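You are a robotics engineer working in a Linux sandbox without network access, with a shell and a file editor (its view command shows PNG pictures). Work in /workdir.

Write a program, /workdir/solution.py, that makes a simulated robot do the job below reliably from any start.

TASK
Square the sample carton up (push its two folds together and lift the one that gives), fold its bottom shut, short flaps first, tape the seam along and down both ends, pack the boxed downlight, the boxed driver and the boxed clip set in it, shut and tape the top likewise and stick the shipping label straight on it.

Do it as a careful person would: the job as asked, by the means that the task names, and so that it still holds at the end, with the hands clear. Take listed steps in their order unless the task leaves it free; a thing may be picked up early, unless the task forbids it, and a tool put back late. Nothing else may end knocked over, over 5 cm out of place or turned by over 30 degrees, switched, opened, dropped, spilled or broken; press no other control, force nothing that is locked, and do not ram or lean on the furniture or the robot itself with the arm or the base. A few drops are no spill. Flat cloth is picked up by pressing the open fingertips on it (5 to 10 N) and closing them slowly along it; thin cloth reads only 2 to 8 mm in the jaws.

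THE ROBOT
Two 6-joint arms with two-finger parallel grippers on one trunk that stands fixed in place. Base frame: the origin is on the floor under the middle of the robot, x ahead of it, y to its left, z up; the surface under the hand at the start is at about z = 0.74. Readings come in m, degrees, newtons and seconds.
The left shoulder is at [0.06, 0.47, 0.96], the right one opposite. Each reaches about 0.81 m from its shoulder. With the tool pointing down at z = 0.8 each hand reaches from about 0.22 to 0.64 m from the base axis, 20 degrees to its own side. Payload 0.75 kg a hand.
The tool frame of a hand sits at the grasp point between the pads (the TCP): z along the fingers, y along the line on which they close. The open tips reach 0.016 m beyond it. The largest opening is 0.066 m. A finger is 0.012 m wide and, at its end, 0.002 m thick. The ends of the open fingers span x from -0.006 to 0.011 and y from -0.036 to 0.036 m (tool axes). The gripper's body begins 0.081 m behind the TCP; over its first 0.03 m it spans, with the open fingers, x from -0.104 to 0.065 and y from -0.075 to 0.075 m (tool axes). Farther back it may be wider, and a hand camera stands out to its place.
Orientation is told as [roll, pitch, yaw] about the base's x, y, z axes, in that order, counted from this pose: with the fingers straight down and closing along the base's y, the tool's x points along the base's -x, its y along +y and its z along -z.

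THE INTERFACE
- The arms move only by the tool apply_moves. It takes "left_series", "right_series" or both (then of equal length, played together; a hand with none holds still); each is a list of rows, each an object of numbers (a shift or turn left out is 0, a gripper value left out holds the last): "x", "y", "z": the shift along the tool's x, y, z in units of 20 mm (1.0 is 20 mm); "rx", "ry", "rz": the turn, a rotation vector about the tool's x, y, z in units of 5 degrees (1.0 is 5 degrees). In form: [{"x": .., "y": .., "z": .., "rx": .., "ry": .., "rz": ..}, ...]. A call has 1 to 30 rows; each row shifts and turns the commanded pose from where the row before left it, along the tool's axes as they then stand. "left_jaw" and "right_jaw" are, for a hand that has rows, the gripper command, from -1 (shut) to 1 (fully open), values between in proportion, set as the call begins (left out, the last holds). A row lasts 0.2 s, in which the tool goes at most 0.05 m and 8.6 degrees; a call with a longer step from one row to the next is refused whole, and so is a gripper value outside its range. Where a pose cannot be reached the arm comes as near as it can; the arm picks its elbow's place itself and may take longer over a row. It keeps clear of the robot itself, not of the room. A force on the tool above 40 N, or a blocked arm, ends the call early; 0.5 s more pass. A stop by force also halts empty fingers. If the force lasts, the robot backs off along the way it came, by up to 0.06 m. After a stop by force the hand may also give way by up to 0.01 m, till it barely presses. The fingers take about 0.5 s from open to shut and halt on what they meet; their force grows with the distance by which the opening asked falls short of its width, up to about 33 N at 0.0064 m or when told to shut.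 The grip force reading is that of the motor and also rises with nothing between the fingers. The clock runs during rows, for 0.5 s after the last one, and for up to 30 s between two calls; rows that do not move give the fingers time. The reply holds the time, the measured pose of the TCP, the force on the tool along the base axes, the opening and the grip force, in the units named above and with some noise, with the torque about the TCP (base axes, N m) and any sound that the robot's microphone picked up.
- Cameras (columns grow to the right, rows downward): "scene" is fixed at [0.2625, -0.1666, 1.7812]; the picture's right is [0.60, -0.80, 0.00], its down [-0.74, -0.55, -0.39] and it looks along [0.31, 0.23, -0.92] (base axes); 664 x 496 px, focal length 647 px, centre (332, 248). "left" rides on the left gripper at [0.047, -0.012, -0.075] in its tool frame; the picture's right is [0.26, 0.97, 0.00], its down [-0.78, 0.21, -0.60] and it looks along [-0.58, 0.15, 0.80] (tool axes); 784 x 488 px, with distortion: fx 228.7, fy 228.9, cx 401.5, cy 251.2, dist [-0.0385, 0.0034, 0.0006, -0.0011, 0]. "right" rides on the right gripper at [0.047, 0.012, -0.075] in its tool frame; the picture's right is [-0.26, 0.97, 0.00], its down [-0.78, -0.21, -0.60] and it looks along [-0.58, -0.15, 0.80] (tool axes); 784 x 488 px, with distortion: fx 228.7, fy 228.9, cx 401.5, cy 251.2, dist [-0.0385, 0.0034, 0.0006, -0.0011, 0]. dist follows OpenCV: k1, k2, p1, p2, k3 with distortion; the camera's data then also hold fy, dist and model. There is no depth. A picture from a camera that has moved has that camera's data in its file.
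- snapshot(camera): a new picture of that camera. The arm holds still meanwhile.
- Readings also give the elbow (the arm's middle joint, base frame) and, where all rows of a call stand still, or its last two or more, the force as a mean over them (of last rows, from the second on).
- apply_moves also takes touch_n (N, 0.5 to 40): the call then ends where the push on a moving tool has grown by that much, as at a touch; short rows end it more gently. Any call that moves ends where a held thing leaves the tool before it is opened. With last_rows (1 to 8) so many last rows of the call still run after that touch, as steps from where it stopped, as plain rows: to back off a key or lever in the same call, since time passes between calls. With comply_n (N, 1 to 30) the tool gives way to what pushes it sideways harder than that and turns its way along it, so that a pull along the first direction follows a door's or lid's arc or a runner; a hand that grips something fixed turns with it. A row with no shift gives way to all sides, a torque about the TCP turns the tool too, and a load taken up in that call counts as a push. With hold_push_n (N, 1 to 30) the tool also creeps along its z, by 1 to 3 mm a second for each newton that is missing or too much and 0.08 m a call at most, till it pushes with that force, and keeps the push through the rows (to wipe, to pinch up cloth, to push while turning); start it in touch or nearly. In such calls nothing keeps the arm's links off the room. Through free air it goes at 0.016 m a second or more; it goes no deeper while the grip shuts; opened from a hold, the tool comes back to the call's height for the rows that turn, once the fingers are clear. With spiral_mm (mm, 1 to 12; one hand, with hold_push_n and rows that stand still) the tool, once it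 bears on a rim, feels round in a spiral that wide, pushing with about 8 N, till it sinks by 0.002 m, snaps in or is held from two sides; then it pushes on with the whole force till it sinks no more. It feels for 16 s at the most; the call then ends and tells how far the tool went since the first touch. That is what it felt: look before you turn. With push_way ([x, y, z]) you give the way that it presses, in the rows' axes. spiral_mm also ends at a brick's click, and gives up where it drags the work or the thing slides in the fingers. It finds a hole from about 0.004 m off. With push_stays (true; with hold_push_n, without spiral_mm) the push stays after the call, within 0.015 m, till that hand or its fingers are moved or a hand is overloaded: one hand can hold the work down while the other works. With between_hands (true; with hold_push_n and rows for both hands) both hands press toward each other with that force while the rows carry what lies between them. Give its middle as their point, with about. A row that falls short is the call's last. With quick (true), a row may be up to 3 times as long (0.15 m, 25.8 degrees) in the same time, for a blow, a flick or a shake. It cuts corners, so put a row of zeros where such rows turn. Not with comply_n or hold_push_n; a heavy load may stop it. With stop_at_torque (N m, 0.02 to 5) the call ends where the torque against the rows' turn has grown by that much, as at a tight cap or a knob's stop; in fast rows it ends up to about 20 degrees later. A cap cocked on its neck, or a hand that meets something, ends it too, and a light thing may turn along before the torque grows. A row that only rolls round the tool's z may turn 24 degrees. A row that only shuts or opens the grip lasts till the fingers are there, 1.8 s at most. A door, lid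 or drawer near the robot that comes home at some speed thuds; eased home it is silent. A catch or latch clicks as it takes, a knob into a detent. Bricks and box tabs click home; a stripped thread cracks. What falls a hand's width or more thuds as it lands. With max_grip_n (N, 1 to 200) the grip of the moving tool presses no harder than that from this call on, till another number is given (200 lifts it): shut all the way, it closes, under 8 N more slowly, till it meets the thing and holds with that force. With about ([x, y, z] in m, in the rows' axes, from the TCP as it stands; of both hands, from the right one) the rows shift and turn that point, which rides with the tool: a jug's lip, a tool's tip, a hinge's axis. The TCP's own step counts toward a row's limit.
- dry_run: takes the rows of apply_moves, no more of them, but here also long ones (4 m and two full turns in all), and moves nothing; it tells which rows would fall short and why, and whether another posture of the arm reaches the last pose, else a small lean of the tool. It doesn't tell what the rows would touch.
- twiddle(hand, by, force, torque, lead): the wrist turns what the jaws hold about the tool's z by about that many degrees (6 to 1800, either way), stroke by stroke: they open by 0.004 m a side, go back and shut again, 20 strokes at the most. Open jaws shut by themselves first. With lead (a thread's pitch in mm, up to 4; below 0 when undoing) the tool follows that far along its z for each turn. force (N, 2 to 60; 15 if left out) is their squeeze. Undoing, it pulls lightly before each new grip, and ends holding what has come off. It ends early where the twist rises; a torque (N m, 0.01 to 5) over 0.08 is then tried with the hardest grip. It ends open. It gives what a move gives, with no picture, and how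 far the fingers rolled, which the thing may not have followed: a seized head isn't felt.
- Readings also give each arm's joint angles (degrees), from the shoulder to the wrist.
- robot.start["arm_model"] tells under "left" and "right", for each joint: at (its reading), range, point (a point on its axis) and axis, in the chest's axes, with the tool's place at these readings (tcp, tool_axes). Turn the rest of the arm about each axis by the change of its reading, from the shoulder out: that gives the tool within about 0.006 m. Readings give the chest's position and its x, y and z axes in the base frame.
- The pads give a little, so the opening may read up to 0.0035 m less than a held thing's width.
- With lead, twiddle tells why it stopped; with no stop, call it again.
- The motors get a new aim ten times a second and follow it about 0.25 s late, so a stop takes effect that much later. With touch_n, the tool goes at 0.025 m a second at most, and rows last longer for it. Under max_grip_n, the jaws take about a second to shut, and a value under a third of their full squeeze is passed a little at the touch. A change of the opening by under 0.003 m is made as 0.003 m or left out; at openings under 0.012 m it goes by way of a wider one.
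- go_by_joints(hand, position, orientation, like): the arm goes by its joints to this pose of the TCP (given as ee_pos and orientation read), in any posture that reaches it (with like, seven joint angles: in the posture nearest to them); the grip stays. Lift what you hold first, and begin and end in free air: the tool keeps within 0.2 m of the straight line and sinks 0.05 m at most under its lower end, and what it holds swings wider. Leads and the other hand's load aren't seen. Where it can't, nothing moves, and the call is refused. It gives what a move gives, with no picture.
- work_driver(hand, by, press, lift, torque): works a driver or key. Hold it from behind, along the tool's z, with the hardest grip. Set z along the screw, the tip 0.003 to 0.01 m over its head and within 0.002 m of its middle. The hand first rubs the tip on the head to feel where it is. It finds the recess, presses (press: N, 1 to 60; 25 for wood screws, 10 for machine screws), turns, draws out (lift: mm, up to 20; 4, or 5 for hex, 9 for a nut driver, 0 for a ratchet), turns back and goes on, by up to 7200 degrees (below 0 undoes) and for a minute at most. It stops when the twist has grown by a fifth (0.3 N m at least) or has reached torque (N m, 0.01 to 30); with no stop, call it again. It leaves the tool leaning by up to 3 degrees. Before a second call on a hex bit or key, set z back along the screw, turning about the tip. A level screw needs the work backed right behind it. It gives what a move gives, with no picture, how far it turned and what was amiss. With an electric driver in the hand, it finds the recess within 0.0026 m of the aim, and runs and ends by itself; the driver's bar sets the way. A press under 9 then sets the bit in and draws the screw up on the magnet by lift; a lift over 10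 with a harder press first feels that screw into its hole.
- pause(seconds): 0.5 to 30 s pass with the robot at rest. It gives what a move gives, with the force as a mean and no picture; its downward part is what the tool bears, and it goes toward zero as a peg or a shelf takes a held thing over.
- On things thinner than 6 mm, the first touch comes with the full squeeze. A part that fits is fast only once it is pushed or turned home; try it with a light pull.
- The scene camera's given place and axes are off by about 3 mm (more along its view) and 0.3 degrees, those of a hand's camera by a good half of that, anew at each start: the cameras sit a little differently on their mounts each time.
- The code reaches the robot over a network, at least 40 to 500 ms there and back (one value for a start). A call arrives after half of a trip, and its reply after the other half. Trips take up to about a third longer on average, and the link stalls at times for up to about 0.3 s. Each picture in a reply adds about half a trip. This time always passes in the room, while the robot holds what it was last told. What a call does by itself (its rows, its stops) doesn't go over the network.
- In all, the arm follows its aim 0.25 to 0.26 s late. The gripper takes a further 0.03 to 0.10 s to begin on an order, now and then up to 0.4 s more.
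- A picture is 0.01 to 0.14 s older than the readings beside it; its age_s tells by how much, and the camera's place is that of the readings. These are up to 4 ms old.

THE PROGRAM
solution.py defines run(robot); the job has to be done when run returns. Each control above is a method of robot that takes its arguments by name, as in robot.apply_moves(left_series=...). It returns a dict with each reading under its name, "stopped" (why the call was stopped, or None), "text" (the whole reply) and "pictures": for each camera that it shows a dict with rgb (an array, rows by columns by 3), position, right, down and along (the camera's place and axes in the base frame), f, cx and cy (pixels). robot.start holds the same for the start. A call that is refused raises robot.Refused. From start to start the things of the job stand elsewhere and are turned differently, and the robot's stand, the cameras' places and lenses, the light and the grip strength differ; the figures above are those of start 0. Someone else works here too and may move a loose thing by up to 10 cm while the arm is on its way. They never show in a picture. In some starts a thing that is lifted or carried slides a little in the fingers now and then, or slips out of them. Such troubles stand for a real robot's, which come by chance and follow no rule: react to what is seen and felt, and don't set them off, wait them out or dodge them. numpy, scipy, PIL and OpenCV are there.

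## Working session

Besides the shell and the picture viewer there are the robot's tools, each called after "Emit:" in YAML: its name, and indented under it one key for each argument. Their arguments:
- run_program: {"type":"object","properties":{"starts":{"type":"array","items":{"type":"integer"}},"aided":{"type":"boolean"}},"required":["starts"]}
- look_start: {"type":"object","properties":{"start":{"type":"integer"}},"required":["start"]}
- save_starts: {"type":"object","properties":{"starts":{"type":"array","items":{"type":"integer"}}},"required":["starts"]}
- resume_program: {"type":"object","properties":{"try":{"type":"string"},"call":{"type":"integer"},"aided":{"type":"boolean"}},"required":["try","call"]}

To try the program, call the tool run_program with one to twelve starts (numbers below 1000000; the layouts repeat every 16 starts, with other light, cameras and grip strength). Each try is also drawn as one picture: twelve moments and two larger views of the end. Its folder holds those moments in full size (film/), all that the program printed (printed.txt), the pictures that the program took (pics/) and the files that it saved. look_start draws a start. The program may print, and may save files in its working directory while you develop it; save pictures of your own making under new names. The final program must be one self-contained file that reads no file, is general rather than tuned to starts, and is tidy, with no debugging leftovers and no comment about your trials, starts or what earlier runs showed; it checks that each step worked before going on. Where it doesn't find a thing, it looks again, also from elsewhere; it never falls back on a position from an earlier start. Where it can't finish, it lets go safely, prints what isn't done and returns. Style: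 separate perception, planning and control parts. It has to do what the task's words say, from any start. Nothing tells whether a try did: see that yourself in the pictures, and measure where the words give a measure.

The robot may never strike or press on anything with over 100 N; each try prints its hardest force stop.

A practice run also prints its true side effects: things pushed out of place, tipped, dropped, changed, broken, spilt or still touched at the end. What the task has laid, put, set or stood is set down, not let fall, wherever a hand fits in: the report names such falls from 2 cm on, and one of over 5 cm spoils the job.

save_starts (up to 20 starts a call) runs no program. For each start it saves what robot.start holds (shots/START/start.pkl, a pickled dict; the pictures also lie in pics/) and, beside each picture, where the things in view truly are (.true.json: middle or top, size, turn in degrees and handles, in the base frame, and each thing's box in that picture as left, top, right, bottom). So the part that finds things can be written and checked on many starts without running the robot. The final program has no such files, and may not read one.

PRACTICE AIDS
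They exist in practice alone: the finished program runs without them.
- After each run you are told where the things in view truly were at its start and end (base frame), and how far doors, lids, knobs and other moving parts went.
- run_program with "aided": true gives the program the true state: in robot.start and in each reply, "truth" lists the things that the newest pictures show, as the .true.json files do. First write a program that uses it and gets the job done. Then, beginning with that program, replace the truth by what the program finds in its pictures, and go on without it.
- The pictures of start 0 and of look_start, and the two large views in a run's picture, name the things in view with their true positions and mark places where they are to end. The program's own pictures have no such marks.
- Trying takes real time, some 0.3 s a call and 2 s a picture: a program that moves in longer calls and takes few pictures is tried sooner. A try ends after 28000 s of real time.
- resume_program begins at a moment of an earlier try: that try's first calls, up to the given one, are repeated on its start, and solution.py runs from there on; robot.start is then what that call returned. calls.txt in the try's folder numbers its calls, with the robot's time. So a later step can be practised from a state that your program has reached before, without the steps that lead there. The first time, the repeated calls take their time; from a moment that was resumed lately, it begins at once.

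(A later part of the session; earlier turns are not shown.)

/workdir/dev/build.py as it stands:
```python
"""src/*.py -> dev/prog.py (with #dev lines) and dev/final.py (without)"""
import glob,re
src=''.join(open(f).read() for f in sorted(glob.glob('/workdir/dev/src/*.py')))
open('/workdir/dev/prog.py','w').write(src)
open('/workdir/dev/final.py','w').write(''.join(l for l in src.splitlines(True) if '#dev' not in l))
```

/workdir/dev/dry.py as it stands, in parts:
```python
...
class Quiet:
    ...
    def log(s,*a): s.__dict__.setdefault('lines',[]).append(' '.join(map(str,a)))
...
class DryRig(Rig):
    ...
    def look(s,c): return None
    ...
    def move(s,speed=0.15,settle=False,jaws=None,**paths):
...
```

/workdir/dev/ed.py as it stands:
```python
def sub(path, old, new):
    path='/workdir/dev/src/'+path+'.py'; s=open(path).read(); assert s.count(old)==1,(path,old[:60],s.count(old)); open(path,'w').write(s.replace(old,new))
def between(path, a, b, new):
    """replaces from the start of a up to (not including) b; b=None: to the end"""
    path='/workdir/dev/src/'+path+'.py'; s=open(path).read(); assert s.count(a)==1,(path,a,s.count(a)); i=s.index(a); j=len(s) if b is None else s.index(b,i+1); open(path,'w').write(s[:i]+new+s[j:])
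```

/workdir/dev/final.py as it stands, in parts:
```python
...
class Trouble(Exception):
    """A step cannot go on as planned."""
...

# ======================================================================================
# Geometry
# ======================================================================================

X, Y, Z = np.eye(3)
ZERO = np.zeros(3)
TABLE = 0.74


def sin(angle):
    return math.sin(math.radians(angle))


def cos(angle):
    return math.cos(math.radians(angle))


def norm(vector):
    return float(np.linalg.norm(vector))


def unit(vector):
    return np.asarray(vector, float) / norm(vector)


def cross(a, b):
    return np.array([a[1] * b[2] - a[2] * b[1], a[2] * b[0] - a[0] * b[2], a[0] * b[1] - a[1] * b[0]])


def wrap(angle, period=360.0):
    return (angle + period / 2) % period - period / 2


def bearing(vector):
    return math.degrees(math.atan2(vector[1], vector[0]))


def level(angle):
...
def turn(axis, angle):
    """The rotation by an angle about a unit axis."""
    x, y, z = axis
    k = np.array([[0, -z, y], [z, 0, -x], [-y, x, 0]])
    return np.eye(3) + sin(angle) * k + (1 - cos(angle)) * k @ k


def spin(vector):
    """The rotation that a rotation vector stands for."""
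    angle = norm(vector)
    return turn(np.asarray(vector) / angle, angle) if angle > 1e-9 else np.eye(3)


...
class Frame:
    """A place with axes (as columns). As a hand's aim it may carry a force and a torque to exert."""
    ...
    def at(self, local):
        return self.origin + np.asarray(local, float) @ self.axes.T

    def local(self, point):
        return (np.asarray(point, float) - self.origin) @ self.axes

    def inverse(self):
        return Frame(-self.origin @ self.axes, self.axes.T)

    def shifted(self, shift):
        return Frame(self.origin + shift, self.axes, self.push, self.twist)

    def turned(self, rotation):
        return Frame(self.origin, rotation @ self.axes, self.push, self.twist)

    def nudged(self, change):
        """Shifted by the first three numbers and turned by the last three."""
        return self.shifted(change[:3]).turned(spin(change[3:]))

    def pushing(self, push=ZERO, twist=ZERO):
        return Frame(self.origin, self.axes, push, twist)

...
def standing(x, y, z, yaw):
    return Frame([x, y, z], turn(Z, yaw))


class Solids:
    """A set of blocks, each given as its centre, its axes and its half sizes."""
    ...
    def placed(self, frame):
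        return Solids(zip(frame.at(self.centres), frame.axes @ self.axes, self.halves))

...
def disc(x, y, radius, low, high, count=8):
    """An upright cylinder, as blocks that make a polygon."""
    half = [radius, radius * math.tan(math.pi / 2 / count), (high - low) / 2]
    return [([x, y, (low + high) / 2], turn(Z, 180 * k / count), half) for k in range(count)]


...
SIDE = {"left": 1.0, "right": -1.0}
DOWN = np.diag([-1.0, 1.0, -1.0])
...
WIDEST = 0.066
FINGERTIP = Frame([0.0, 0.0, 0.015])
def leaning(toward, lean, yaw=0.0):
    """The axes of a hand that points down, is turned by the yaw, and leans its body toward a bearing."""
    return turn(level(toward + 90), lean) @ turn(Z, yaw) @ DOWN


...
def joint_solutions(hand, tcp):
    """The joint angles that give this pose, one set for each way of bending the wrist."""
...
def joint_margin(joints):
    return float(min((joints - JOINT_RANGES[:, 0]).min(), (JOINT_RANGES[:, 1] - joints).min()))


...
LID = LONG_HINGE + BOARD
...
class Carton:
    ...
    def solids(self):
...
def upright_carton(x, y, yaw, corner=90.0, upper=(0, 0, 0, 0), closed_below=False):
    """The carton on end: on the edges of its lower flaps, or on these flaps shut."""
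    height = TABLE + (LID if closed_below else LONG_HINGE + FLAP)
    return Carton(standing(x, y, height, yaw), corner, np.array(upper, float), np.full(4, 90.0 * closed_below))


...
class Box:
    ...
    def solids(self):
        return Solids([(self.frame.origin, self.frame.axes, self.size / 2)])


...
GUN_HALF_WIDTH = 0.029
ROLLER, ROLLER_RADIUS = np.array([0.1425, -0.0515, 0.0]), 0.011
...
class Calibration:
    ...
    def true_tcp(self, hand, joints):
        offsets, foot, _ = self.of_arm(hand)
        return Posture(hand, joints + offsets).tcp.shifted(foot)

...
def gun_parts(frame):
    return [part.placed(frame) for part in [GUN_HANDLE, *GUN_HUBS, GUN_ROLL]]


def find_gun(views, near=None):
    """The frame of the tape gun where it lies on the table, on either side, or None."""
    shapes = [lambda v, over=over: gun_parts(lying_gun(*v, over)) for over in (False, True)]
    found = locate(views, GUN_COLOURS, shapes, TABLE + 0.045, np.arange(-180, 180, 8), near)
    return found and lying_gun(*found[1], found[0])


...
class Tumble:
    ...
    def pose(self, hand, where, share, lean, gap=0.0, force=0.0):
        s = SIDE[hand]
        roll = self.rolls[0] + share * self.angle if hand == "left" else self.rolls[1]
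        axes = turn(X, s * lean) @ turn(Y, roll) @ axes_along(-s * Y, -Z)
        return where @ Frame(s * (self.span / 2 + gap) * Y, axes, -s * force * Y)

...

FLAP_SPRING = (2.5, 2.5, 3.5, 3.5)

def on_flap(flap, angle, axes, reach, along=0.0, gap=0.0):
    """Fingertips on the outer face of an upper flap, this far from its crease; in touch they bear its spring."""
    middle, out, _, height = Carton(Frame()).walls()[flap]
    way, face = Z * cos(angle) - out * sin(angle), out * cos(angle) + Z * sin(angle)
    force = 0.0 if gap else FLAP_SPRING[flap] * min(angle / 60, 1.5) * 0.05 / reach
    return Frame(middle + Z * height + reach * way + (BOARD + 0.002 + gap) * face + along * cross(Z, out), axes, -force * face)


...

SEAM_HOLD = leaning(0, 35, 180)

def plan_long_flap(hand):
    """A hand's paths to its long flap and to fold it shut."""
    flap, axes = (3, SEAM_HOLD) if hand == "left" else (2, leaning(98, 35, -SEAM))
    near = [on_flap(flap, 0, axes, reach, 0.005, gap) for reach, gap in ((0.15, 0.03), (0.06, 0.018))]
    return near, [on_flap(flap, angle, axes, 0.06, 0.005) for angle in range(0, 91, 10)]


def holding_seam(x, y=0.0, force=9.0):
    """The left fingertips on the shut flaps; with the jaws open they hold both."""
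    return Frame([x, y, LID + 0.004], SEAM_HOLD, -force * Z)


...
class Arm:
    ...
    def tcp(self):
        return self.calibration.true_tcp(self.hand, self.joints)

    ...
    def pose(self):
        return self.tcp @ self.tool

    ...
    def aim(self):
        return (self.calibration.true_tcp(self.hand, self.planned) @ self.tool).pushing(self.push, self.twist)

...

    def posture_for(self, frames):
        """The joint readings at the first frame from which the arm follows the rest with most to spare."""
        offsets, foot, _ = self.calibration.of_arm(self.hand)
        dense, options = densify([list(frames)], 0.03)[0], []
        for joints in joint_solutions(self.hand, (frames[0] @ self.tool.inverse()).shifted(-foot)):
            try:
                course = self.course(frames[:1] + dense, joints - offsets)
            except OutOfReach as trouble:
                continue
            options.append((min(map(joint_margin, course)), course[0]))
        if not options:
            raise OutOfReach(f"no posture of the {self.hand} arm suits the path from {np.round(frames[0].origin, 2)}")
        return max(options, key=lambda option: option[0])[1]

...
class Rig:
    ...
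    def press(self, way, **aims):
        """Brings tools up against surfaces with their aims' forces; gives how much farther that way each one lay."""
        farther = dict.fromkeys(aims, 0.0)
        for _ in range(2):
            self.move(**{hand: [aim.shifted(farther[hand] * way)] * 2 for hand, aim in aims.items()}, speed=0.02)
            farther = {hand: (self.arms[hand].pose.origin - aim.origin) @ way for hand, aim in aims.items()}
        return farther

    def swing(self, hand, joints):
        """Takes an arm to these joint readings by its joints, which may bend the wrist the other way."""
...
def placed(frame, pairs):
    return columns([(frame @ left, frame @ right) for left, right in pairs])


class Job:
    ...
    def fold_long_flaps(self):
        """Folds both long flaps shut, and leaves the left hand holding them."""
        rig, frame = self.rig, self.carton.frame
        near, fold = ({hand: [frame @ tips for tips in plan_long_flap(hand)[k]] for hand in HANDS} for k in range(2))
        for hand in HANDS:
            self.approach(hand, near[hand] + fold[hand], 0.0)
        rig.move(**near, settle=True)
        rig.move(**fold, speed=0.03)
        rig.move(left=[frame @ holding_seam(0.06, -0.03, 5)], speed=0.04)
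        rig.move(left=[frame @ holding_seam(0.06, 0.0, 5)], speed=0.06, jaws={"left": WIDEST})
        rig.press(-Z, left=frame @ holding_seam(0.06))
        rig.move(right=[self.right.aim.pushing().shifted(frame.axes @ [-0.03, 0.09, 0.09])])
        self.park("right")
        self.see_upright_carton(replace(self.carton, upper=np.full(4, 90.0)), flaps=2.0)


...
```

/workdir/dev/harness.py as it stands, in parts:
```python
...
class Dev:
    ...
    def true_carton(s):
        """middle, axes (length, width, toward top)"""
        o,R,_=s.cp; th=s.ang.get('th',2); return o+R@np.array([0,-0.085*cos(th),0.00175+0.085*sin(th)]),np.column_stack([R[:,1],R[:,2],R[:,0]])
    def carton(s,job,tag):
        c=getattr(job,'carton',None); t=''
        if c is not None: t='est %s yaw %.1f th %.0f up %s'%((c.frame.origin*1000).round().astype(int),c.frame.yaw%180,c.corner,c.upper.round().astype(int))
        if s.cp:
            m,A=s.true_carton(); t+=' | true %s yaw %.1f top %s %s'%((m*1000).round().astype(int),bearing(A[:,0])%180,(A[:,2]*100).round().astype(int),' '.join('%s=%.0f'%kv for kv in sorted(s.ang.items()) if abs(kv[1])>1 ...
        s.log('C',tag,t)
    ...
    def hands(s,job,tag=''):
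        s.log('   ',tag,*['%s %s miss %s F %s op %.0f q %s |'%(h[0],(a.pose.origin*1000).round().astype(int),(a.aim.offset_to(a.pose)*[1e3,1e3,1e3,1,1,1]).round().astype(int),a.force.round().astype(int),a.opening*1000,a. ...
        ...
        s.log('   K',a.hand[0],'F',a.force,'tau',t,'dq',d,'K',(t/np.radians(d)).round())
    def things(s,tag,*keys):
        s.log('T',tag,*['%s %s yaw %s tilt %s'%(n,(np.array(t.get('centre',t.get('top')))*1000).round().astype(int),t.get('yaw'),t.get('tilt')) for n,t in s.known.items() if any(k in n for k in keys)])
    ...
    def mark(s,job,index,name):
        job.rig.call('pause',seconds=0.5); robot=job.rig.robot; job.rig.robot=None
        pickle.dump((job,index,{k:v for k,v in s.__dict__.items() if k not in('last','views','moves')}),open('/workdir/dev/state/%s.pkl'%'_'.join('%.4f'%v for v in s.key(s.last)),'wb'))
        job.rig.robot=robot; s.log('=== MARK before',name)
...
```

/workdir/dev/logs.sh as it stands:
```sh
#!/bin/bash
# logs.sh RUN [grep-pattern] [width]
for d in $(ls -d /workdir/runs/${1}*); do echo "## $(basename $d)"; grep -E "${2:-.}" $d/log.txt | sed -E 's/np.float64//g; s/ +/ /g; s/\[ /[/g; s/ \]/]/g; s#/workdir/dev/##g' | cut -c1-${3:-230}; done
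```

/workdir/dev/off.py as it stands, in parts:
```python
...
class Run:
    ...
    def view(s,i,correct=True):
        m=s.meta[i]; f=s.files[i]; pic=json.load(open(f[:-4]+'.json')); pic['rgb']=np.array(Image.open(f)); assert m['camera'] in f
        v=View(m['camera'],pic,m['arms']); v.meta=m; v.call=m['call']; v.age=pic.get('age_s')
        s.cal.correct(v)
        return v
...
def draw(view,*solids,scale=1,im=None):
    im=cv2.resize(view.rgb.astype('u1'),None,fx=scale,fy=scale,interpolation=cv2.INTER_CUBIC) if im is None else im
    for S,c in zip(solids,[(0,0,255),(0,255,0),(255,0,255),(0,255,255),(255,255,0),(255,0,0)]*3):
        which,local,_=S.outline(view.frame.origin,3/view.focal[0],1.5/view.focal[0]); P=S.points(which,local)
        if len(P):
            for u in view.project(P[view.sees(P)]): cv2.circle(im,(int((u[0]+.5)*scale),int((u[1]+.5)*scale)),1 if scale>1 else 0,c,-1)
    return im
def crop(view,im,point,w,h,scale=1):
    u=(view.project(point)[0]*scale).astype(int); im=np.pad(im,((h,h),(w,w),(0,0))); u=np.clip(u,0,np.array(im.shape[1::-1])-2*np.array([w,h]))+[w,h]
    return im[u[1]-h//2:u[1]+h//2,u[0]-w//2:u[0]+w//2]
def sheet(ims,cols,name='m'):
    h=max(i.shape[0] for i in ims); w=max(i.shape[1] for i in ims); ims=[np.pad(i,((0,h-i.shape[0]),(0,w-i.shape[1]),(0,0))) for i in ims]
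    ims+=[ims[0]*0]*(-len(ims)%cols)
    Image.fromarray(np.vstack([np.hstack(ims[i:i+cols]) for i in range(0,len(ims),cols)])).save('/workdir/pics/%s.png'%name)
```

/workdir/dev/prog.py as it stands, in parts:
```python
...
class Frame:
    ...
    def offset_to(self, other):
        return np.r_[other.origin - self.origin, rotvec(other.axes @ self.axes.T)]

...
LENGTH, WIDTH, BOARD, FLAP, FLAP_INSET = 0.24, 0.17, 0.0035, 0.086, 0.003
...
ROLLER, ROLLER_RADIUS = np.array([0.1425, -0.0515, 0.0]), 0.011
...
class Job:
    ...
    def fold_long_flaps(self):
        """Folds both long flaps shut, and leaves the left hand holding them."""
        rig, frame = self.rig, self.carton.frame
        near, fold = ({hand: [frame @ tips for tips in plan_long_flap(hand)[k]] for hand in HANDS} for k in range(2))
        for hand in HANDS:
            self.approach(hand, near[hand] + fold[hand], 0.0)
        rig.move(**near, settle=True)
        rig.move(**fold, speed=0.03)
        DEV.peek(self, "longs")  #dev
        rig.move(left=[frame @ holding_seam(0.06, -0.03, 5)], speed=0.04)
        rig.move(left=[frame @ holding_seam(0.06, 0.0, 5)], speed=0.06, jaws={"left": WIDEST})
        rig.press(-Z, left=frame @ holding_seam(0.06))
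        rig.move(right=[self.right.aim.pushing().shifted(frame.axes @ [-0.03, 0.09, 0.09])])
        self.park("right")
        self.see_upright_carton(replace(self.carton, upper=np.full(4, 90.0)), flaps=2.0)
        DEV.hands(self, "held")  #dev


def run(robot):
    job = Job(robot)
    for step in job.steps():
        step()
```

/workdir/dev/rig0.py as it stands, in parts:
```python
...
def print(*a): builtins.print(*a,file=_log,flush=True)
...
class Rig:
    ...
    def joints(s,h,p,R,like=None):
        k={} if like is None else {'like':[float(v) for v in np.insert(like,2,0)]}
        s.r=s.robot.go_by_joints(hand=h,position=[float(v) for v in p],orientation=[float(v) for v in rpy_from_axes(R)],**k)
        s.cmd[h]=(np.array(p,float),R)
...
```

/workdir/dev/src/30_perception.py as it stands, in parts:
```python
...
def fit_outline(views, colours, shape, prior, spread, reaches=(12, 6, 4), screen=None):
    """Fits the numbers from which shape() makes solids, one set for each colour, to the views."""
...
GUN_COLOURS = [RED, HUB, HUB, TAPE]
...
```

```bash
cd /workdir && cat > /tmp/e.py <<'EOF'
from ed import *
open('/workdir/dev/src/47_plan_tape.py','w').write('''

# ======================================================================================
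# Planning: the tape gun. While it is held, the right arm's tool is the gun's frame moved to its roller.
# ======================================================================================

GUN_GRIP = Frame([-0.05, -0.0162, -0.008], turn(Z, 180) @ DOWN)
GUN_WEIGHT, GUN_BALANCE = 4.5, np.array([0.02, -0.01, 0.0])
GUN_NOSE = np.array([0.147, -0.058, -GUN_HALF_WIDTH])
GUN_LEAN = 7.0
TAPE_TAIL = 0.05


def gun_grip(up=0.0):
    """The fingertips on the handle in the lying gun's frame. The lean keeps the forearm off its stop."""
    return GUN_GRIP.shifted(up * Z).turned(turn(X, GUN_LEAN + 50 * up)) @ FINGERTIP


def plan_gun_lift(gun):
    """The gun rolls up from its side with its nose on the table, so that it cannot sag in the jaws."""
    path = []
    for share in np.linspace(0, 1, 11):
        axes = turn(Z, -20 * share) @ gun.axes @ turn(Y, 35 * share) @ turn(X, GUN_LEAN + 58 * share)
        path.append(Frame(gun.at(GUN_NOSE) + 0.004 * share * Z, axes) @ Frame(ROLLER - GUN_NOSE))
    return path


def rolling(x, z, slope, push=(0, 0)):
    """The roller in the carton's frame, z above the shut flaps. The handle rises toward +x with the slope."""
    return Frame([x, 0, LID + z], turn(Z, 180) @ turn(Y, slope) @ np.column_stack([X, Z, -Y]), [push[0], 0, push[1]])


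def pried(roller, angle):
    """The aim for a roller that the hand presses on by turning the gun about the grip."""
    grip = Frame(GUN_GRIP.origin - ROLLER)
    return (roller @ grip @ Frame(axes=turn(Z, angle)) @ grip.inverse()).pushing(roller.push)
''')
sub('46_plan_flaps','''    near = [on_flap(flap, 0, axes, reach, 0.005, gap) for reach, gap in ((0.15, 0.03), (0.06, 0.018))]
    return near, [on_flap(flap, angle, axes, 0.06, 0.005) for angle in range(0, 91, 10)]''','''    along = SIDE[hand] * HOLD_AT
    near = [on_flap(flap, 0, axes, reach, along, gap) for reach, gap in ((0.15, 0.03), (0.06, 0.018))]
    return near, [on_flap(flap, angle, axes, 0.055, along) for angle in range(0, 91, 10)]''')
sub('46_plan_flaps','SEAM_HOLD = leaning(0, 35, 180)','SEAM_HOLD, HOLD_AT = leaning(0, 35, 180), 0.04')
sub('46_plan_flaps','FLAP_SPRING = (2.5, 2.5, 3.5, 3.5)','FLAP_SPRING = (2.5, 2.5, 4.5, 4.5)')
sub('46_plan_flaps','min(angle / 60, 1.5)','np.interp(angle, (0, 30, 90), (0, 0.8, 1.3))')
sub('46_plan_flaps','def holding_seam(x, y=0.0, force=9.0):','def holding_seam(force):')
sub('46_plan_flaps','Frame([x, y, LID + 0.004], SEAM_HOLD','Frame([HOLD_AT, 0, LID + 0.004], SEAM_HOLD')
between('60_job','        rig.move(left=[frame @ holding_seam(0.06, -0.03','        rig.move(right=[self.right.aim.pushing()','''        rig.move(right=[fold["right"][-1].shifted(frame.axes @ [-0.015, 0.025, 0])], speed=0.04)
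        rig.move(left=[frame @ holding_seam(5)], speed=0.05, jaws={"left": WIDEST})
        rig.press(-Z, left=frame @ holding_seam(12))
''')
sub('60_job','''        DEV.hands(self, "held")  #dev
''','''        DEV.hands(self, "held")  #dev

    def take_gun(self):
        rig, arm, gun = self.rig, self.right, self.scene.gun
        rig.swing("right", arm.posture_for([gun @ gun_grip(up) for up in (0.13, 0.0)], flipped=True))
        rig.grip("right", WIDEST)
        gun = find_gun([rig.look("scene"), rig.look("right")], np.r_[gun.origin[:2], gun.yaw])
        if gun is None:
            raise Trouble("the tape gun is not to be seen")
        DEV.things("est %s %.0f" % ((gun.origin * 1000).round(), gun.yaw), "gun")  #dev
        self.scene.gun = gun
        rig.move(right=[gun @ gun_grip(up) for up in (0.13, 0.06)], settle=True)
        rig.move(right=[gun @ gun_grip()], speed=0.06, settle=True)
        rig.grip("right", 0.0)
        arm.tool = GUN_GRIP.inverse() @ Frame(ROLLER)
        arm.weight, arm.weight_centre = GUN_WEIGHT, GUN_GRIP.local(GUN_BALANCE)
        rig.move(right=plan_gun_lift(gun), speed=0.1)
        DEV.gun(self, "rolled")  #dev
        rig.move(right=[arm.aim.shifted(0.14 * Z)])
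''')
sub('50_control','''    def posture_for(self, frames):
        """The joint readings at the first frame from which the arm follows the rest with most to spare."""''','''    def posture_for(self, frames, flipped=False):
        """The joint readings at the first frame from which the arm follows the rest with most to spare."""''')
sub('50_control','''(frames[0] @ self.tool.inverse()).shifted(-foot)):
            try:''','''(frames[0] @ self.tool.inverse()).shifted(-foot))[flipped:]:
            try:''')
EOF
./py /tmp/e.py && python3 - <<'EOF'
s=open('/workdir/dev/harness.py').read()
s=s.replace("    def things(s,tag,*keys):",'''    def gun(s,job,tag,cams=('scene',)):
        """true roller and true in-hand turn against what the program believes, in the carton's frame"""
        for c in cams: job.rig.look(c)
        a=job.right; t=s.known['red tape gun']; G=a.pose@Frame(-ROLLER); c=np.array(t['centre']); d=unit(np.array(t['handles'][0])-c); w=np.degrees(cross(unit(G.axes@[-0.094,-0.017,0]),d))
        R=spin(w)@G.axes; m,A=s.true_carton(); F=standing(*m,job.carton.frame.yaw+wrap(bearing(A[:,0])-job.carton.frame.yaw,180)); E=job.carton.frame
        s.log('G',tag,'true',(1000*(F.local(c+R@ROLLER)-LID*Z)).round().astype(int),'est',(1000*(E.local(a.pose.origin)-LID*Z)).round().astype(int),'aim',(1000*(E.local(a.aim.origin)-LID*Z)).round().astype(int),'turn',w@G.axes,'F',(a.force@E.axes).round().astype(int),'tw %.2f op %.1f'%(a.torque@a.tcp.axes[:,2],a.opening*1000),'box',(m*1000).round().astype(int),'%.0f'%F.yaw,'q',a.joints.round().astype(int))
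    def things(s,tag,*keys):''')
open('/workdir/dev/harness.py','w').write(s)
EOF
python3 dev/build.py && cat > /tmp/k.py <<'EOF'
import sys; sys.argv=['x']
exec(open('/workdir/dev/dry.py').read().split("if __name__")[0])
# which slopes can the right arm hold along the seam (flipped branch)?
for work in ([.385,-.04],[.418,-.04]):
  for seam in (146,152,160):
    for closed in (0,1):
        c=upright_carton(*work,seam,closed_below=closed).frame; out=''
        for x,z in ((-.135,-.05),(-.135,.01),(0,.011),(.135,.01),(.135,-.05)):
            ok=[]
            for phi in range(-10,171,10):
                t=c@rolling(x,z,phi)@(GUN_GRIP.inverse()@Frame(ROLLER)).inverse(); s=joint_solutions('right',t)
                if s and joint_margin(s[1])>4 and abs(s[1][4])>8: ok.append(phi)
            t=c@rolling(x,z,80)@(GUN_GRIP.inverse()@Frame(ROLLER)).inverse(); s=joint_solutions('right',t)
            out+=' | %s..%s(%d)'%(ok[0],ok[-1],len(ok)) if ok else ' | -'
            if seam==152 and s and work[0]<.4: out+=str(s[1].round().astype(int))
        print(work,seam,closed,out)
EOF
./py /tmp/k.py
```

```text
[0.385, -0.04] 146 0  | -10..170(19) | -10..170(19) | -10..170(19) | -10..170(19) | -10..170(19)
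[0.385, -0.04] 146 1  | -10..160(18) | -10..170(19) | -10..170(19) | -10..170(19) | -10..170(19)
[0.385, -0.04] 152 0  | -10..170(19)[ 29  18 103 -52 -44  33] | -10..170(19)[ 29  13  97 -62 -38  46] | -10..170(19)[ 48   3 110 -33 -27  20] | -10..170(19)[ 70   2 112  19 -25 -28] | -10..170(19)[ 70   8 118  14 -36 -21]
[0.385, -0.04] 152 1  | -10..150(17)[ 29  27 107 -43 -53  20] | -10..170(19)[ 29  20 104 -49 -46  29] | -10..170(19)[ 48  11 117 -22 -41   7] | -10..170(19)[ 70  10 119  13 -40 -20] | -10..170(19)[ 70  19 122  10 -51 -17]
[0.385, -0.04] 160 0  | -10..150(17) | -10..160(18) | -10..170(19) | -10..170(19) | -10..170(19)
[0.385, -0.04] 160 1  | -10..140(16) | -10..150(17) | -10..170(19) | -10..170(19) | -10..170(19)
[0.418, -0.04] 146 0  | -10..170(19) | -10..170(19) | -10..170(19) | -10..170(19) | -10..170(19)
[0.418, -0.04] 146 1  | -10..150(17) | -10..170(19) | -10..170(19) | -10..170(19) | -10..170(19)
[0.418, -0.04] 152 0  | -10..160(18) | -10..170(19) | -10..170(19) | -10..170(19) | -10..170(19)
[0.418, -0.04] 152 1  | -10..140(16) | -10..150(17) | -10..170(19) | -10..170(19) | -10..170(19)
[0.418, -0.04] 160 0  | -10..130(15) | -10..130(15) | -10..170(19) | -10..170(19) | -10..170(19)
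[0.418, -0.04] 160 1  | -10..120(14) | -10..130(15) | -10..170(19) | -10..170(19) | -10..170(19)
```

```bash
cd /workdir && cat > solution.py <<'EOF'
import sys; sys.path.insert(0,'/workdir/dev')
import harness
from prog import *
def f(job,dev,mark):
    rig=job.rig; F=job.carton.frame
    job.take_gun(); dev.gun(job,'lifted',('scene','right'))
    W=LENGTH/2+BOARD+ROLLER_RADIUS
    rig.move(right=[F@rolling(-W-0.04,0.02,100),F@rolling(-W-0.015,-0.045,105)],settle=True)
    dev.gun(job,'ready',('scene','right','left')); mark('ready')
def run(robot): harness.run(robot,extra=f)
EOF
```

```text
(no output)
```

Emit:
resume_program:
  try: "061_start11"
  call: 176
  aided: true

```text
start 11: the program ran to its end; ended at 579 s after 71 calls; force stops 0; side effects: order back bottom is still touched; order gun is still touched; order front bottom is still touched; order gun does not stay where it was left; picture: runs/062_start11/film.png
truly, at the start (base frame, m): sample carton middle [0.378, 0.009, 0.742], turned -102.0 degrees; boxed downlight middle [0.495, 0.324, 0.761], turned -60.0 degrees; sample carton inside top [0.334, 0.018, 0.828], turned -102.0 degrees; boxed driver middle [0.305, 0.422, 0.756], turned 6.0 degrees; boxed clip set middle [0.321, 0.292, 0.755], turned -37.0 degrees; shipping label middle [0.66, -0.255, 0.815], turned -91.0 degrees; sample carton back wall middle [0.343, -0.158, 0.752], turned to 178.0 degrees (shut 90.0, open 0.0); sample carton back bottom flap middle [0.251, -0.138, 0.752], turned to 0.0 degrees (shut 90.0, open 0.0); sample carton left wall middle [0.385, 0.043, 0.749], turned to 2.0 degrees (shut 90.0, open 0.0); sample carton back top flap middle [0.434, -0.177, 0.752], turned to 0.0 degrees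 (shut 90.0, open 0.0); sample carton front bottom flap middle [0.286, 0.028, 0.742], turned to 0.0 degrees (shut 90.0, open 0.0); sample carton left bottom flap middle [0.297, 0.062, 0.749], turned to 0.0 degrees (shut 90.0, open 0.0); sample carton front top flap middle [0.469, -0.011, 0.742], turned to 0.0 degrees (shut 90.0, open 0.0); sample carton left top flap middle [0.473, 0.024, 0.749], turned to 0.0 degrees (shut 90.0, open 0.0); leaflet middle [0.727, 0.136, 0.873], turned -86.0 degrees; red tape gun middle [0.428, -0.428, 0.769], turned -16.0 degrees
truly, at the end (base frame, m): sample carton middle [0.353, -0.14, 0.874], turned -24.0 degrees; boxed downlight middle [0.495, 0.324, 0.761], turned -60.0 degrees; sample carton inside top [0.388, -0.062, 0.919], turned -24.0 degrees; boxed driver middle [0.305, 0.422, 0.756], turned 6.0 degrees; boxed clip set middle [0.318, 0.339, 0.755], turned 0.0 degrees; shipping label middle [0.66, -0.255, 0.815], turned -91.0 degrees; sample carton left bottom flap middle [0.317, -0.031, 0.919], turned to 93.5 degrees (shut 90.0, open 0.0); sample carton back bottom flap middle [0.408, -0.023, 0.926], turned to 90.5 degrees (shut 90.0, open 0.0); red tape gun middle [0.603, -0.151, 1.007], turned -180.0 degrees; sample carton front bottom flap middle [0.37, -0.102, 0.929], turned to 84.4 degrees (shut 90.0, open 0.0); sample carton back wall middle [0.425, 0.018, 0.876], turned to 90.8 degrees (shut 90.0, open 0.0); sample carton left wall middle [0.278, -0.012, 0.875], turned to 89.2 degrees (shut 90.0, open 0.0); sample carton right bottom flap middle [0.461, -0.093, 0.918], turned to 94.2 degrees (shut 90.0, open 0.0); sample carton left top flap middle [0.278, -0.011, 0.785], turned to -0.0 degrees (shut 90.0, open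 0.0); sample carton back top flap middle [0.428, 0.023, 0.782], turned to -6.4 degrees (shut 90.0, open 0.0); sample carton right wall middle [0.501, -0.11, 0.875], turned to 89.2 degrees (shut 90.0, open 0.0)
truly, parts that move: sample carton back wall turns from 90 (shut) to 0 (open) degrees: 178 at the start, 45 to 178 on the way, 90.8 at the end; sample carton back bottom flap turns from 90 (shut) to 0 (open) degrees: 0 at the start, 0 to 90.5 on the way, 90.5 at the end; sample carton left wall turns from 90 (shut) to 0 (open) degrees: 2 at the start, 2 to 135 on the way, 89.2 at the end; sample carton back top flap turns from 90 (shut) to 0 (open) degrees: 0 at the start, -6.4 to 0.9 on the way, -6.4 at the end; sample carton front bottom flap turns from 90 (shut) to 0 (open) degrees: 0 at the start, -0.2 to 90.4 on the way, 84.4 at the end; sample carton left bottom flap turns from 90 (shut) to 0 (open) degrees: 0 at the start, 0 to 153.7 on the way, 93.5 at the end; sample carton front top flap turns from 90 (shut) to 0 (open) degrees: 0 at the start, -0.4 to 14.7 on the way, 14.7 at the end; sample carton left top flap turns from 90 (shut) to 0 (open) degrees: 0 at the start, 0 to 0 on the way, -0 at the end
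```

```bash
cd /workdir && dev/logs.sh 062 . 220 | tail -n +8
```

```text
204/508 C seen 143/153 doubt [0.3 0.3 0.1 0.3] est [389 -41 876] yaw 151.4 th 91 up [99 99 -1 1] | true [385 -44 876] yaw 151.7 top [0 0 -100] bt=-2 lb=94 rb=94 th=88
213/527 C longs est [389 -41 876] yaw 151.4 th 91 up [99 99 -1 1] | true [396 -34 876] yaw 155.2 top [0 0 -100] bb=90 fb=90 lb=94 rb=94 th=88
213/527 l [381 15 935] miss [13 10 2 1 0 1] F [-1 5 13] op 0 q [63 22 88 -28 44 47] | r [342 -52 932] miss [2 -4 0 0 0 0] F [-2 -6 12] op 0 q [52 11 105 20 34 40] |
222/540 C seen 67/88 doubt [0.4 0.3 0.2 0.4] est [394 -57 876] yaw 156.3 th 90 up [90 90 90 90] | true [390 -60 875] yaw 156.1 top [1 1 -100] bb=90 bt=-6 fb=84 ft=14 lb=94 rb=94 th=89
222/540 held l [371 -9 934] miss [16 12 0 1 0 2] F [3 3 17] op 64 q [65 26 83 -30 47 49] |
223/541 === MARK before end
228/550 T est [434. -427. 769.] -16 red tape gun [428 -428 769] yaw -16.0 tilt 0
236/566 G rolled true [-319 329 -192] est [-338 383 -170] aim [-341 384 -169] turn [-2.4 13.4 -3.5] F [-1 1 -3] tw 0.22 op 36.7 box [390 -61 875] 156 q [-25 25 119 -105 -74 -13]
240/569 G lifted true [-319 332 -51] est [-338 384 -30] aim [-341 384 -29] turn [-2.4 13.2 -3.4] F [0 -1 -7] tw 0.22 op 36.7 box [390 -61 875] 156 q [-25 7 112 -110 -82 11]
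246/577 G ready true [-146 11 -45] est [-149 0 -45] aim [-150 0 -45] turn [1.1 -6.4 0.4] F [-1 -1 -2] tw -0.00 op 21.8 box [389 -61 875] 156 q [17 33 79 -71 -51 78]
247/579 === MARK before ready
247/579 END real 107 s
```

```bash
cd /workdir && cat > /tmp/v.py <<'EOF'
from off import *
r=Run('062'); ims=[]
print([(m['call'],m['camera']) for m in r.meta])
for i in range(len(r.meta)-6,len(r.meta)):
    v=r.view(i); tcp=r.cal.true_tcp('right',v.arms['right'][0]); G=tcp@GUN_GRIP.inverse()
    if v.camera=='scene': im=crop(v,draw(v,*gun_parts(G),scale=2),G.origin,520,400,2)
    else: im=cv2.resize(draw(v,*gun_parts(G)),None,fx=.66,fy=.66,interpolation=cv2.INTER_AREA)
    ims.append(im)
sheet(ims,3)
EOF
./py /tmp/v.py
```

```text
[(183, 'scene'), (192, 'scene'), (198, 'scene'), (204, 'scene'), (213, 'scene'), (222, 'scene'), (227, 'scene'), (228, 'right'), (236, 'scene'), (239, 'scene'), (240, 'right'), (244, 'scene'), (245, 'right'), (246, 'left')]
```

View /workdir/pics/m.png

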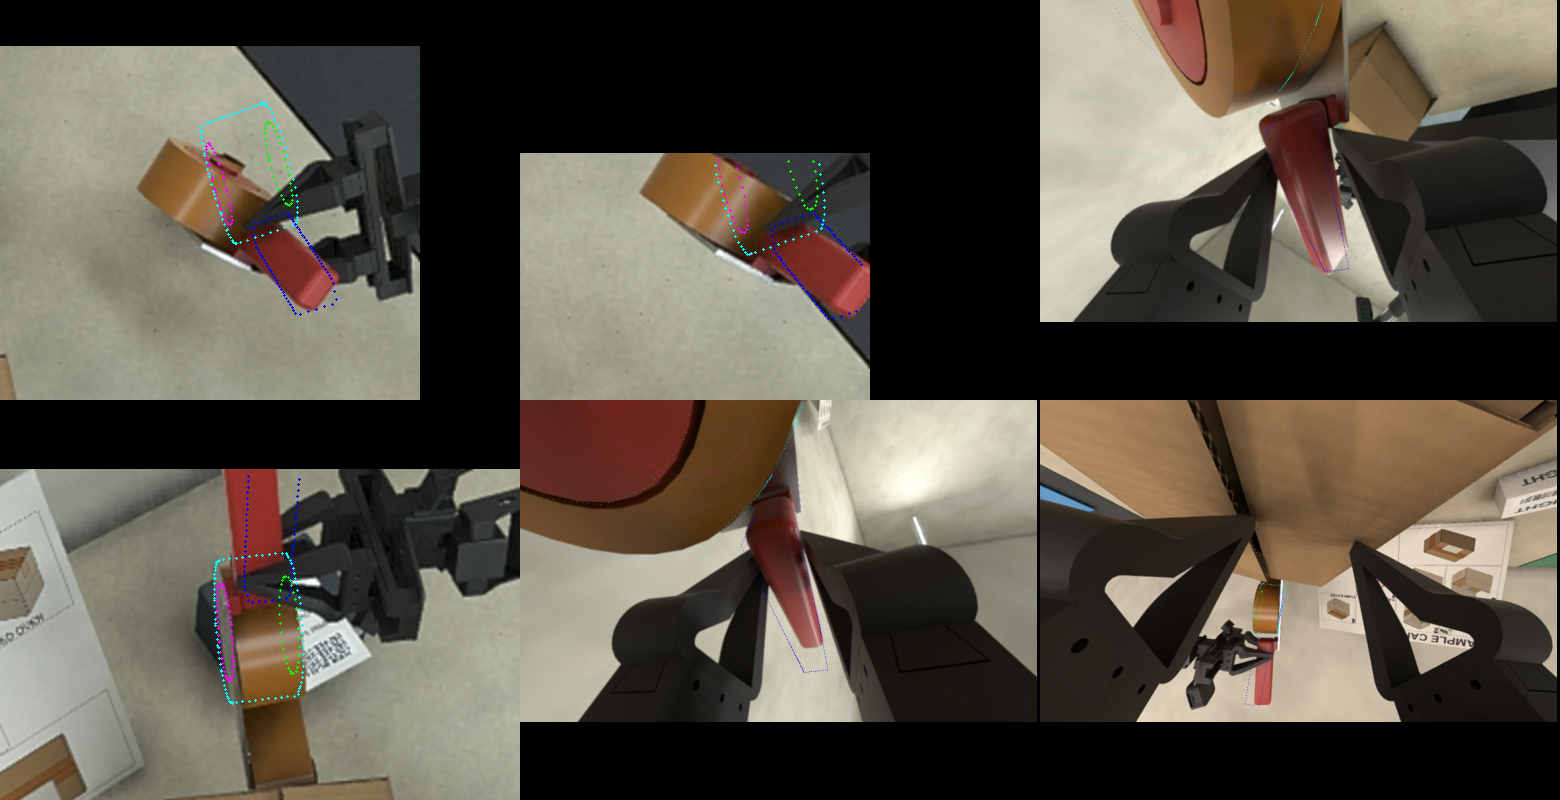

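```bash
cd /workdir && cat > solution.py <<'EOF'
import sys; sys.path.insert(0,'/workdir/dev')
import harness
from prog import *
def f(job,dev,mark):
    rig=job.rig; arm=job.right; gun=job.scene.gun
    rig.swing("right", arm.posture_for([gun @ gun_grip(up) for up in (0.13, 0.0)], flipped=True))
    def st(tag):
        rig.look('scene'); t=dev.known['red tape gun']; G=arm.pose@Frame(-ROLLER); c=np.array(t['centre']); d=unit(np.array(t['handles'][0])-c); w=np.degrees(cross(unit(G.axes@[-0.094,-0.017,0]),d))
        dev.log(tag,'turn',w@G.axes,'hand',1000*(G.local(np.array(t['handles'][0])+[.005,.002,0])-[-0.094,-0.017,0]),'op %.1f'%(arm.opening*1000),'T',(arm.torque@G.axes*100).round(),'F',arm.force.round(),'miss',(arm.aim.offset_to(arm.pose)*[1e3,1e3,1e3,1,1,1]).round())
    for dz,lift,dx in ((0.0,0.012,0.0),(0.006,0.012,0.0),(-0.003,0.012,0.006),(0.006,0.004,0.006)):
        rig.grip("right", WIDEST)
        gun=find_gun([rig.look("scene"), rig.look("right")], np.r_[gun.origin[:2], gun.yaw]); dev.log('VAR',dz,lift,dx,gun.origin*1000,gun.yaw)
        sh=Frame([dx,0,dz])
        rig.move(right=[gun @sh@ gun_grip(up) for up in (0.13, 0.06)], settle=True)
        rig.move(right=[gun @sh@ gun_grip()], speed=0.06, settle=True)
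        rig.grip("right", 0.0)
        grip=GUN_GRIP.shifted([dx,0,dz]); arm.tool = grip.inverse() @ Frame(ROLLER)
        st('shut')
        arm.weight, arm.weight_centre = GUN_WEIGHT, grip.local(GUN_BALANCE)
        path=[p.shifted(Z*(lift*min(1,k/2.5)-0.0004*k)) for k,p in enumerate(plan_gun_lift(gun))]
        for a,b in ((0,3),(3,6),(6,11)):
            rig.move(right=path[a:b],speed=0.1); st('s%d'%b)
        rig.move(right=[path[-1].shifted(Z*0.05)]); st('up')
        rig.move(right=path[::-1],speed=0.1); st('back')
        arm.weight=0; arm.tool=FINGERTIP; rig.grip('right',WIDEST); rig.move(right=[gun@gun_grip(0.13)])
def run(robot): harness.run(robot,skip=True,extra=f)
EOF
```

```text
(no output)
```

Emit:
resume_program:
  try: "062_start11"
  call: 223
  aided: true

```text
start 11: the program ran to its end; ended at 697 s after 111 calls; force stops 0; side effects: order back bottom is still touched; order front bottom is still touched; picture: runs/063_start11/film.png
truly, at the start (base frame, m): sample carton middle [0.378, 0.009, 0.742], turned -102.0 degrees; boxed downlight middle [0.495, 0.324, 0.761], turned -60.0 degrees; sample carton inside top [0.334, 0.018, 0.828], turned -102.0 degrees; boxed driver middle [0.305, 0.422, 0.756], turned 6.0 degrees; boxed clip set middle [0.321, 0.292, 0.755], turned -37.0 degrees; shipping label middle [0.66, -0.255, 0.815], turned -91.0 degrees; sample carton back wall middle [0.343, -0.158, 0.752], turned to 178.0 degrees (shut 90.0, open 0.0); sample carton back bottom flap middle [0.251, -0.138, 0.752], turned to 0.0 degrees (shut 90.0, open 0.0); sample carton left wall middle [0.385, 0.043, 0.749], turned to 2.0 degrees (shut 90.0, open 0.0); sample carton back top flap middle [0.434, -0.177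, 0.752], turned to 0.0 degrees (shut 90.0, open 0.0); sample carton front bottom flap middle [0.286, 0.028, 0.742], turned to 0.0 degrees (shut 90.0, open 0.0); sample carton left bottom flap middle [0.297, 0.062, 0.749], turned to 0.0 degrees (shut 90.0, open 0.0); sample carton front top flap middle [0.469, -0.011, 0.742], turned to 0.0 degrees (shut 90.0, open 0.0); sample carton left top flap middle [0.473, 0.024, 0.749], turned to 0.0 degrees (shut 90.0, open 0.0); leaflet middle [0.727, 0.136, 0.873], turned -86.0 degrees; red tape gun middle [0.428, -0.428, 0.769], turned -16.0 degrees
truly, at the end (base frame, m): sample carton middle [0.351, -0.143, 0.873], turned -23.0 degrees; boxed downlight middle [0.495, 0.324, 0.761], turned -60.0 degrees; boxed driver middle [0.305, 0.422, 0.756], turned 6.0 degrees; boxed clip set middle [0.318, 0.339, 0.755], turned 0.0 degrees; shipping label middle [0.66, -0.255, 0.815], turned -91.0 degrees; sample carton left bottom flap middle [0.314, -0.033, 0.919], turned to 93.4 degrees (shut 90.0, open 0.0); sample carton back bottom flap middle [0.406, -0.025, 0.926], turned to 90.4 degrees (shut 90.0, open 0.0); sample carton front bottom flap middle [0.368, -0.104, 0.929], turned to 84.4 degrees (shut 90.0, open 0.0); sample carton back wall middle [0.423, 0.016, 0.876], turned to 91.0 degrees (shut 90.0, open 0.0); sample carton left wall middle [0.275, -0.015, 0.875], turned to 89.0 degrees (shut 90.0, open 0.0); sample carton right bottom flap middle [0.459, -0.095, 0.918], turned to 94.1 degrees (shut 90.0, open 0.0); red tape gun middle [0.433, -0.44, 0.769], turned -12.0 degrees; sample carton left top flap middle [0.276, -0.014, 0.785], turned to -0.0 degrees (shut 90.0, open 0.0); sample carton back top flap middle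 [0.426, 0.022, 0.782], turned to -7.3 degrees (shut 90.0, open 0.0); sample carton right wall middle [0.499, -0.112, 0.875], turned to 89.0 degrees (shut 90.0, open 0.0); sample carton front top flap middle [0.357, -0.131, 0.781], turned to 15.4 degrees (shut 90.0, open 0.0)
truly, parts that move: sample carton back wall turns from 90 (shut) to 0 (open) degrees: 178 at the start, 88.7 to 178 on the way, 91 at the end; sample carton back bottom flap turns from 90 (shut) to 0 (open) degrees: 0 at the start, 0 to 90.5 on the way, 90.4 at the end; sample carton left wall turns from 90 (shut) to 0 (open) degrees: 2 at the start, 2 to 91.3 on the way, 89 at the end; sample carton back top flap turns from 90 (shut) to 0 (open) degrees: 0 at the start, -7.3 to 0.9 on the way, -7.3 at the end; sample carton front bottom flap turns from 90 (shut) to 0 (open) degrees: 0 at the start, -0.2 to 90.4 on the way, 84.4 at the end; sample carton left bottom flap turns from 90 (shut) to 0 (open) degrees: 0 at the start, 0 to 153.7 on the way, 93.4 at the end; sample carton front top flap turns from 90 (shut) to 0 (open) degrees: 0 at the start, -0.4 to 15.4 on the way, 15.4 at the end; sample carton left top flap turns from 90 (shut) to 0 (open) degrees: 0 at the start, 0 to 0 on the way, -0 at the end
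```

```bash
cd /workdir && dev/logs.sh 063 . 200
```

```text
## 063_start11
223/541 RESUMED 0.10
228/549 VAR 0.0 0.012 0.0 [434. -426.9 769.] -15.874637108169132
233/557 shut turn [-0.2 1.3 -0.5] hand [-1.7 4.7 -0.1] op 22.0 T [-22. -24. -8.] F [-4. -2. 3.] miss [2. -1. 0. -0. -0. -0.]
236/560 s3 turn [-0.7 4.1 -0.4] hand [-1.8 4.6 1.7] op 22.0 T [-12. 27. -12.] F [-0. 0. -6.] miss [-1. 0. -1. 0. 0. -0.]
239/564 s6 turn [-0.7 4.1 -0.5] hand [-2. 4.6 1.1] op 22.0 T [-12. 17. -19.] F [-3. 2. -2.] miss [1. -1. 1. -0. -0. 0.]
242/569 s11 turn [-0.9 4.9 -0.2] hand [-2.4 3.4 1.] op 22.0 T [-11. 4. -30.] F [0. 0. -1.] miss [1. -1. 0. -0. -0. -0.]
245/571 up turn [-0.8 4.4 -0.7] hand [-2.9 3.2 0.9] op 22.0 T [3. -1. -25.] F [-1. 0. -8.] miss [1. -1. -2. 0. 0. -0.]
248/578 back turn [-0.7 3.7 -0.7] hand [-1.5 4.7 2.4] op 22.0 T [-14. -7. 0.] F [1. 0. -0.] miss [3. -1. 4. -0. -1. -0.]
254/585 VAR 0.006 0.012 0.0 [434.4 -435.2 769.] -11.9278231158689
259/593 shut turn [-0.2 0.9 -1.1] hand [-0.2 4.7 0.9] op 22.7 T [-4. 12. 4.] F [0. -2. 4.] miss [-1. -1. -2. -0. 0. -0.]
262/596 s3 turn [-1.1 6.3 0.4] hand [1. 3.9 5.7] op 22.1 T [-13. 9. -13.] F [1. -1. -6.] miss [2. -0. 1. -0. -0. -0.]
265/600 s6 turn [-1.8 9.9 0.6] hand [1.2 2.9 7.9] op 22.0 T [-14. 8. -18.] F [-4. 2. -1.] miss [3. -0. 3. 0. -1. -0.]
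268/604 s11 turn [-2.1 11.6 0.1] hand [2.2 1.7 8.5] op 21.8 T [-15. 3. -24.] F [-0. -1. -3.] miss [0. -1. 0. -0. 0. -0.]
271/607 up turn [-2. 11.2 -0.1] hand [2.3 2.2 8.5] op 21.8 T [-2. -6. -22.] F [1. 1. -7.] miss [-0. 1. -3. 0. 0. 0.]
274/614 back turn [-0.4 2. -0.6] hand [0.1 3.4 2.8] op 21.8 T [-19. -13. 8.] F [0. 0. -1.] miss [4. 1. 5. -0. -1. 0.]
280/620 VAR -0.003 0.012 0.006 [437.3 -433.2 769.] -14.650044604513036
288/632 shut turn [-0.4 2.1 3.5] hand [-0.7 3.5 0.6] op 27.5 T [-36. -7. -8.] F [-4. -2. 11.] miss [2. -7. 1. -0. -0. -0.]
291/636 s3 turn [-1. 5.6 3.9] hand [0.7 2.9 3.7] op 27.2 T [-21. 5. -10.] F [-1. 0. -6.] miss [-1. 0. -5. -0. 0. 0.]
294/640 s6 turn [-1.2 6.5 1.8] hand [2. 1.2 2.5] op 22.1 T [-14. -4. 1.] F [-2. 2. -0.] miss [2. 1. -2. 0. -0. 1.]
297/644 s11 turn [-1.5 8.4 0.2] hand [3. 1.8 3.1] op 22.0 T [-11. -8. -12.] F [1. -0. -2.] miss [-3. -0. -6. -0. 1. -0.]
300/647 up turn [-1.4 7.8 -0.3] hand [1.9 1.8 2.8] op 22.0 T [0. -0. -28.] F [0. 1. -6.] miss [-2. -0. -8. 0. 1. -0.]
303/654 back turn [0. -0.2 -0.3] hand [0.2 3.5 -2.8] op 22.0 T [-24. 14. -11.] F [1. 0. 9.] miss [2. 1. 0. -0. -0. -0.]
309/660 VAR 0.006 0.004 0.006 [436.9 -442.5 769.] -11.326827144802794
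317/672 shut turn [-0.2 0.9 -1.1] hand [1. 5.5 0.1] op 23.0 T [-26. -15. -6.] F [-0. -1. 4.] miss [-2. -0. -1. 0. 0. -0.]
320/676 s3 turn [-0.9 5. 1.1] hand [1.8 3.2 4.] op 22.7 T [-15. 10. -9.] F [1. 0. -6.] miss [1. 0. 1. 0. -0. -0.]
323/679 s6 turn [-1.2 6.9 0.8] hand [1.8 3.1 5.7] op 22.3 T [-17. 9. -16.] F [-3. 1. -3.] miss [3. 0. 4. 0. -0. 0.]
326/684 s11 turn [-1.4 7.9 -0.1] hand [2.3 2.3 5.3] op 22.0 T [-15. -2. -22.] F [2. 0. -3.] miss [-0. 0. 2. 0. -0. -0.]
329/687 up turn [-1.5 8.5 -0.1] hand [1.9 2.6 6.] op 22.0 T [-2. 0. -24.] F [-0. 1. -8.] miss [0. 0. -2. 0. 0. -0.]
332/694 back turn [-0.3 1.7 0.1] hand [1.1 2.7 2.5] op 22.0 T [-13. -10. 7.] F [1. 1. 0.] miss [3. 1. 3. -0. -0. 0.]
334/697 END real 129 s
```

```bash
cd /workdir && cat >> dev/src/30_perception.py <<'EOF'


def fit_held_gun(views, gun, grip, screen=None):
    """How the gun hangs in the jaws, which let it turn about the grip and slide a little. Gives its frame."""
    def frame(numbers):
        return gun @ Frame(grip) @ Frame().nudged(numbers) @ Frame(-grip)

    fits = [fit_outline(views, GUN_COLOURS, lambda numbers: gun_parts(frame(numbers)), [0, 0, 0, 0, droop, 0],
                        [0.005, 0.002, 0.005, 1.5, 6, 3], (20, 10, 6, 4), screen) for droop in (0, -9, 9)]
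    fit = max(fits, key=lambda fit: fit.merit)
    DEV.fit = fit  #dev
    return frame(fit.numbers) if fit.share > 0.5 else None
EOF
python3 dev/build.py; cat > /tmp/v.py <<'EOF'
from off import *
class D: pass
prog.DEV=D()
r=Run('062'); ims=[]
V=[r.view(i) for i in range(len(r.meta)-3,len(r.meta))]
t={x['name']:x for m in r.meta for x in m['truth']}['red tape gun']
G=r.cal.true_tcp('right',V[0].arms['right'][0])@GUN_GRIP.inverse(); F=r.job.carton.frame
for use in ((0,1,2),(0,1),(0,),(1,),(2,),(1,2)):
    t0=time.time(); g=fit_held_gun([V[i] for i in use],G,GUN_GRIP.origin,r.job.carton.solids()); f=prog.DEV.fit
    print(use,f.numbers*[1e3,1e3,1e3,1,1,1],f.doubt*[1e3,1e3,1e3,1,1,1],f.matched,f.expected,g and 1000*(F.local(g.at(ROLLER))-LID*Z),g and 1000*(g.origin-t['centre']),'%.1fs'%(time.time()-t0))
    if use==(0,1,2): g0=g
for v in V:
    im=crop(v,draw(v,*gun_parts(g0),Solids(disc(*ROLLER[:2],.011,-.025,.025)).placed(g0),scale=2),g0.origin,520,560,2) if v.camera!='right' else draw(v,*gun_parts(g0))[:,100:640]
    ims.append(im)
sheet(ims,3)
EOF
./py /tmp/v.py
```

```text
(0, 1, 2) [ 4.  -1.1 -7.8  0.5 -6.9  0. ] [0.1 0.2 0.3 0.3 0.2 0.1] 103 193 [-147.8   15.3  -46.2] [ 5.7  0.9 -0.4] 0.7s
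(0, 1) [ 4.2 -1.1 -7.6  0.3 -6.9  0.1] [0.1 0.2 0.3 0.3 0.2 0.1] 79 126 [-148.1   15.7  -46.5] [ 5.7  0.8 -0.6] 0.5s
(0,) [ 4.6 -0.2 -7.6  2.8 -7.5 -0.6] [3.3 1.9 0.7 0.7 0.3 2. ] 34 76 None None 0.2s
(1,) [ 3.7 -1.  -7.9  0.6 -6.5  0.3] [0.1 0.2 0.3 0.4 0.2 0.1] 61 75 [-148.6   13.7  -46.5] [ 6.2  1.2 -0.2] 0.3s
(2,) [ 1.9  1.3 -6.1  2.2 -7.1  3.4] [0.9 1.9 0.5 1.  0.5 2.5] 31 67 None None 0.3s
(1, 2) [ 3.7 -1.  -7.9  0.5 -6.4  0.3] [0.1 0.2 0.2 0.3 0.2 0.1] 87 137 [-148.9   13.5  -46.6] [ 6.3  1.2 -0.2] 0.5s
```

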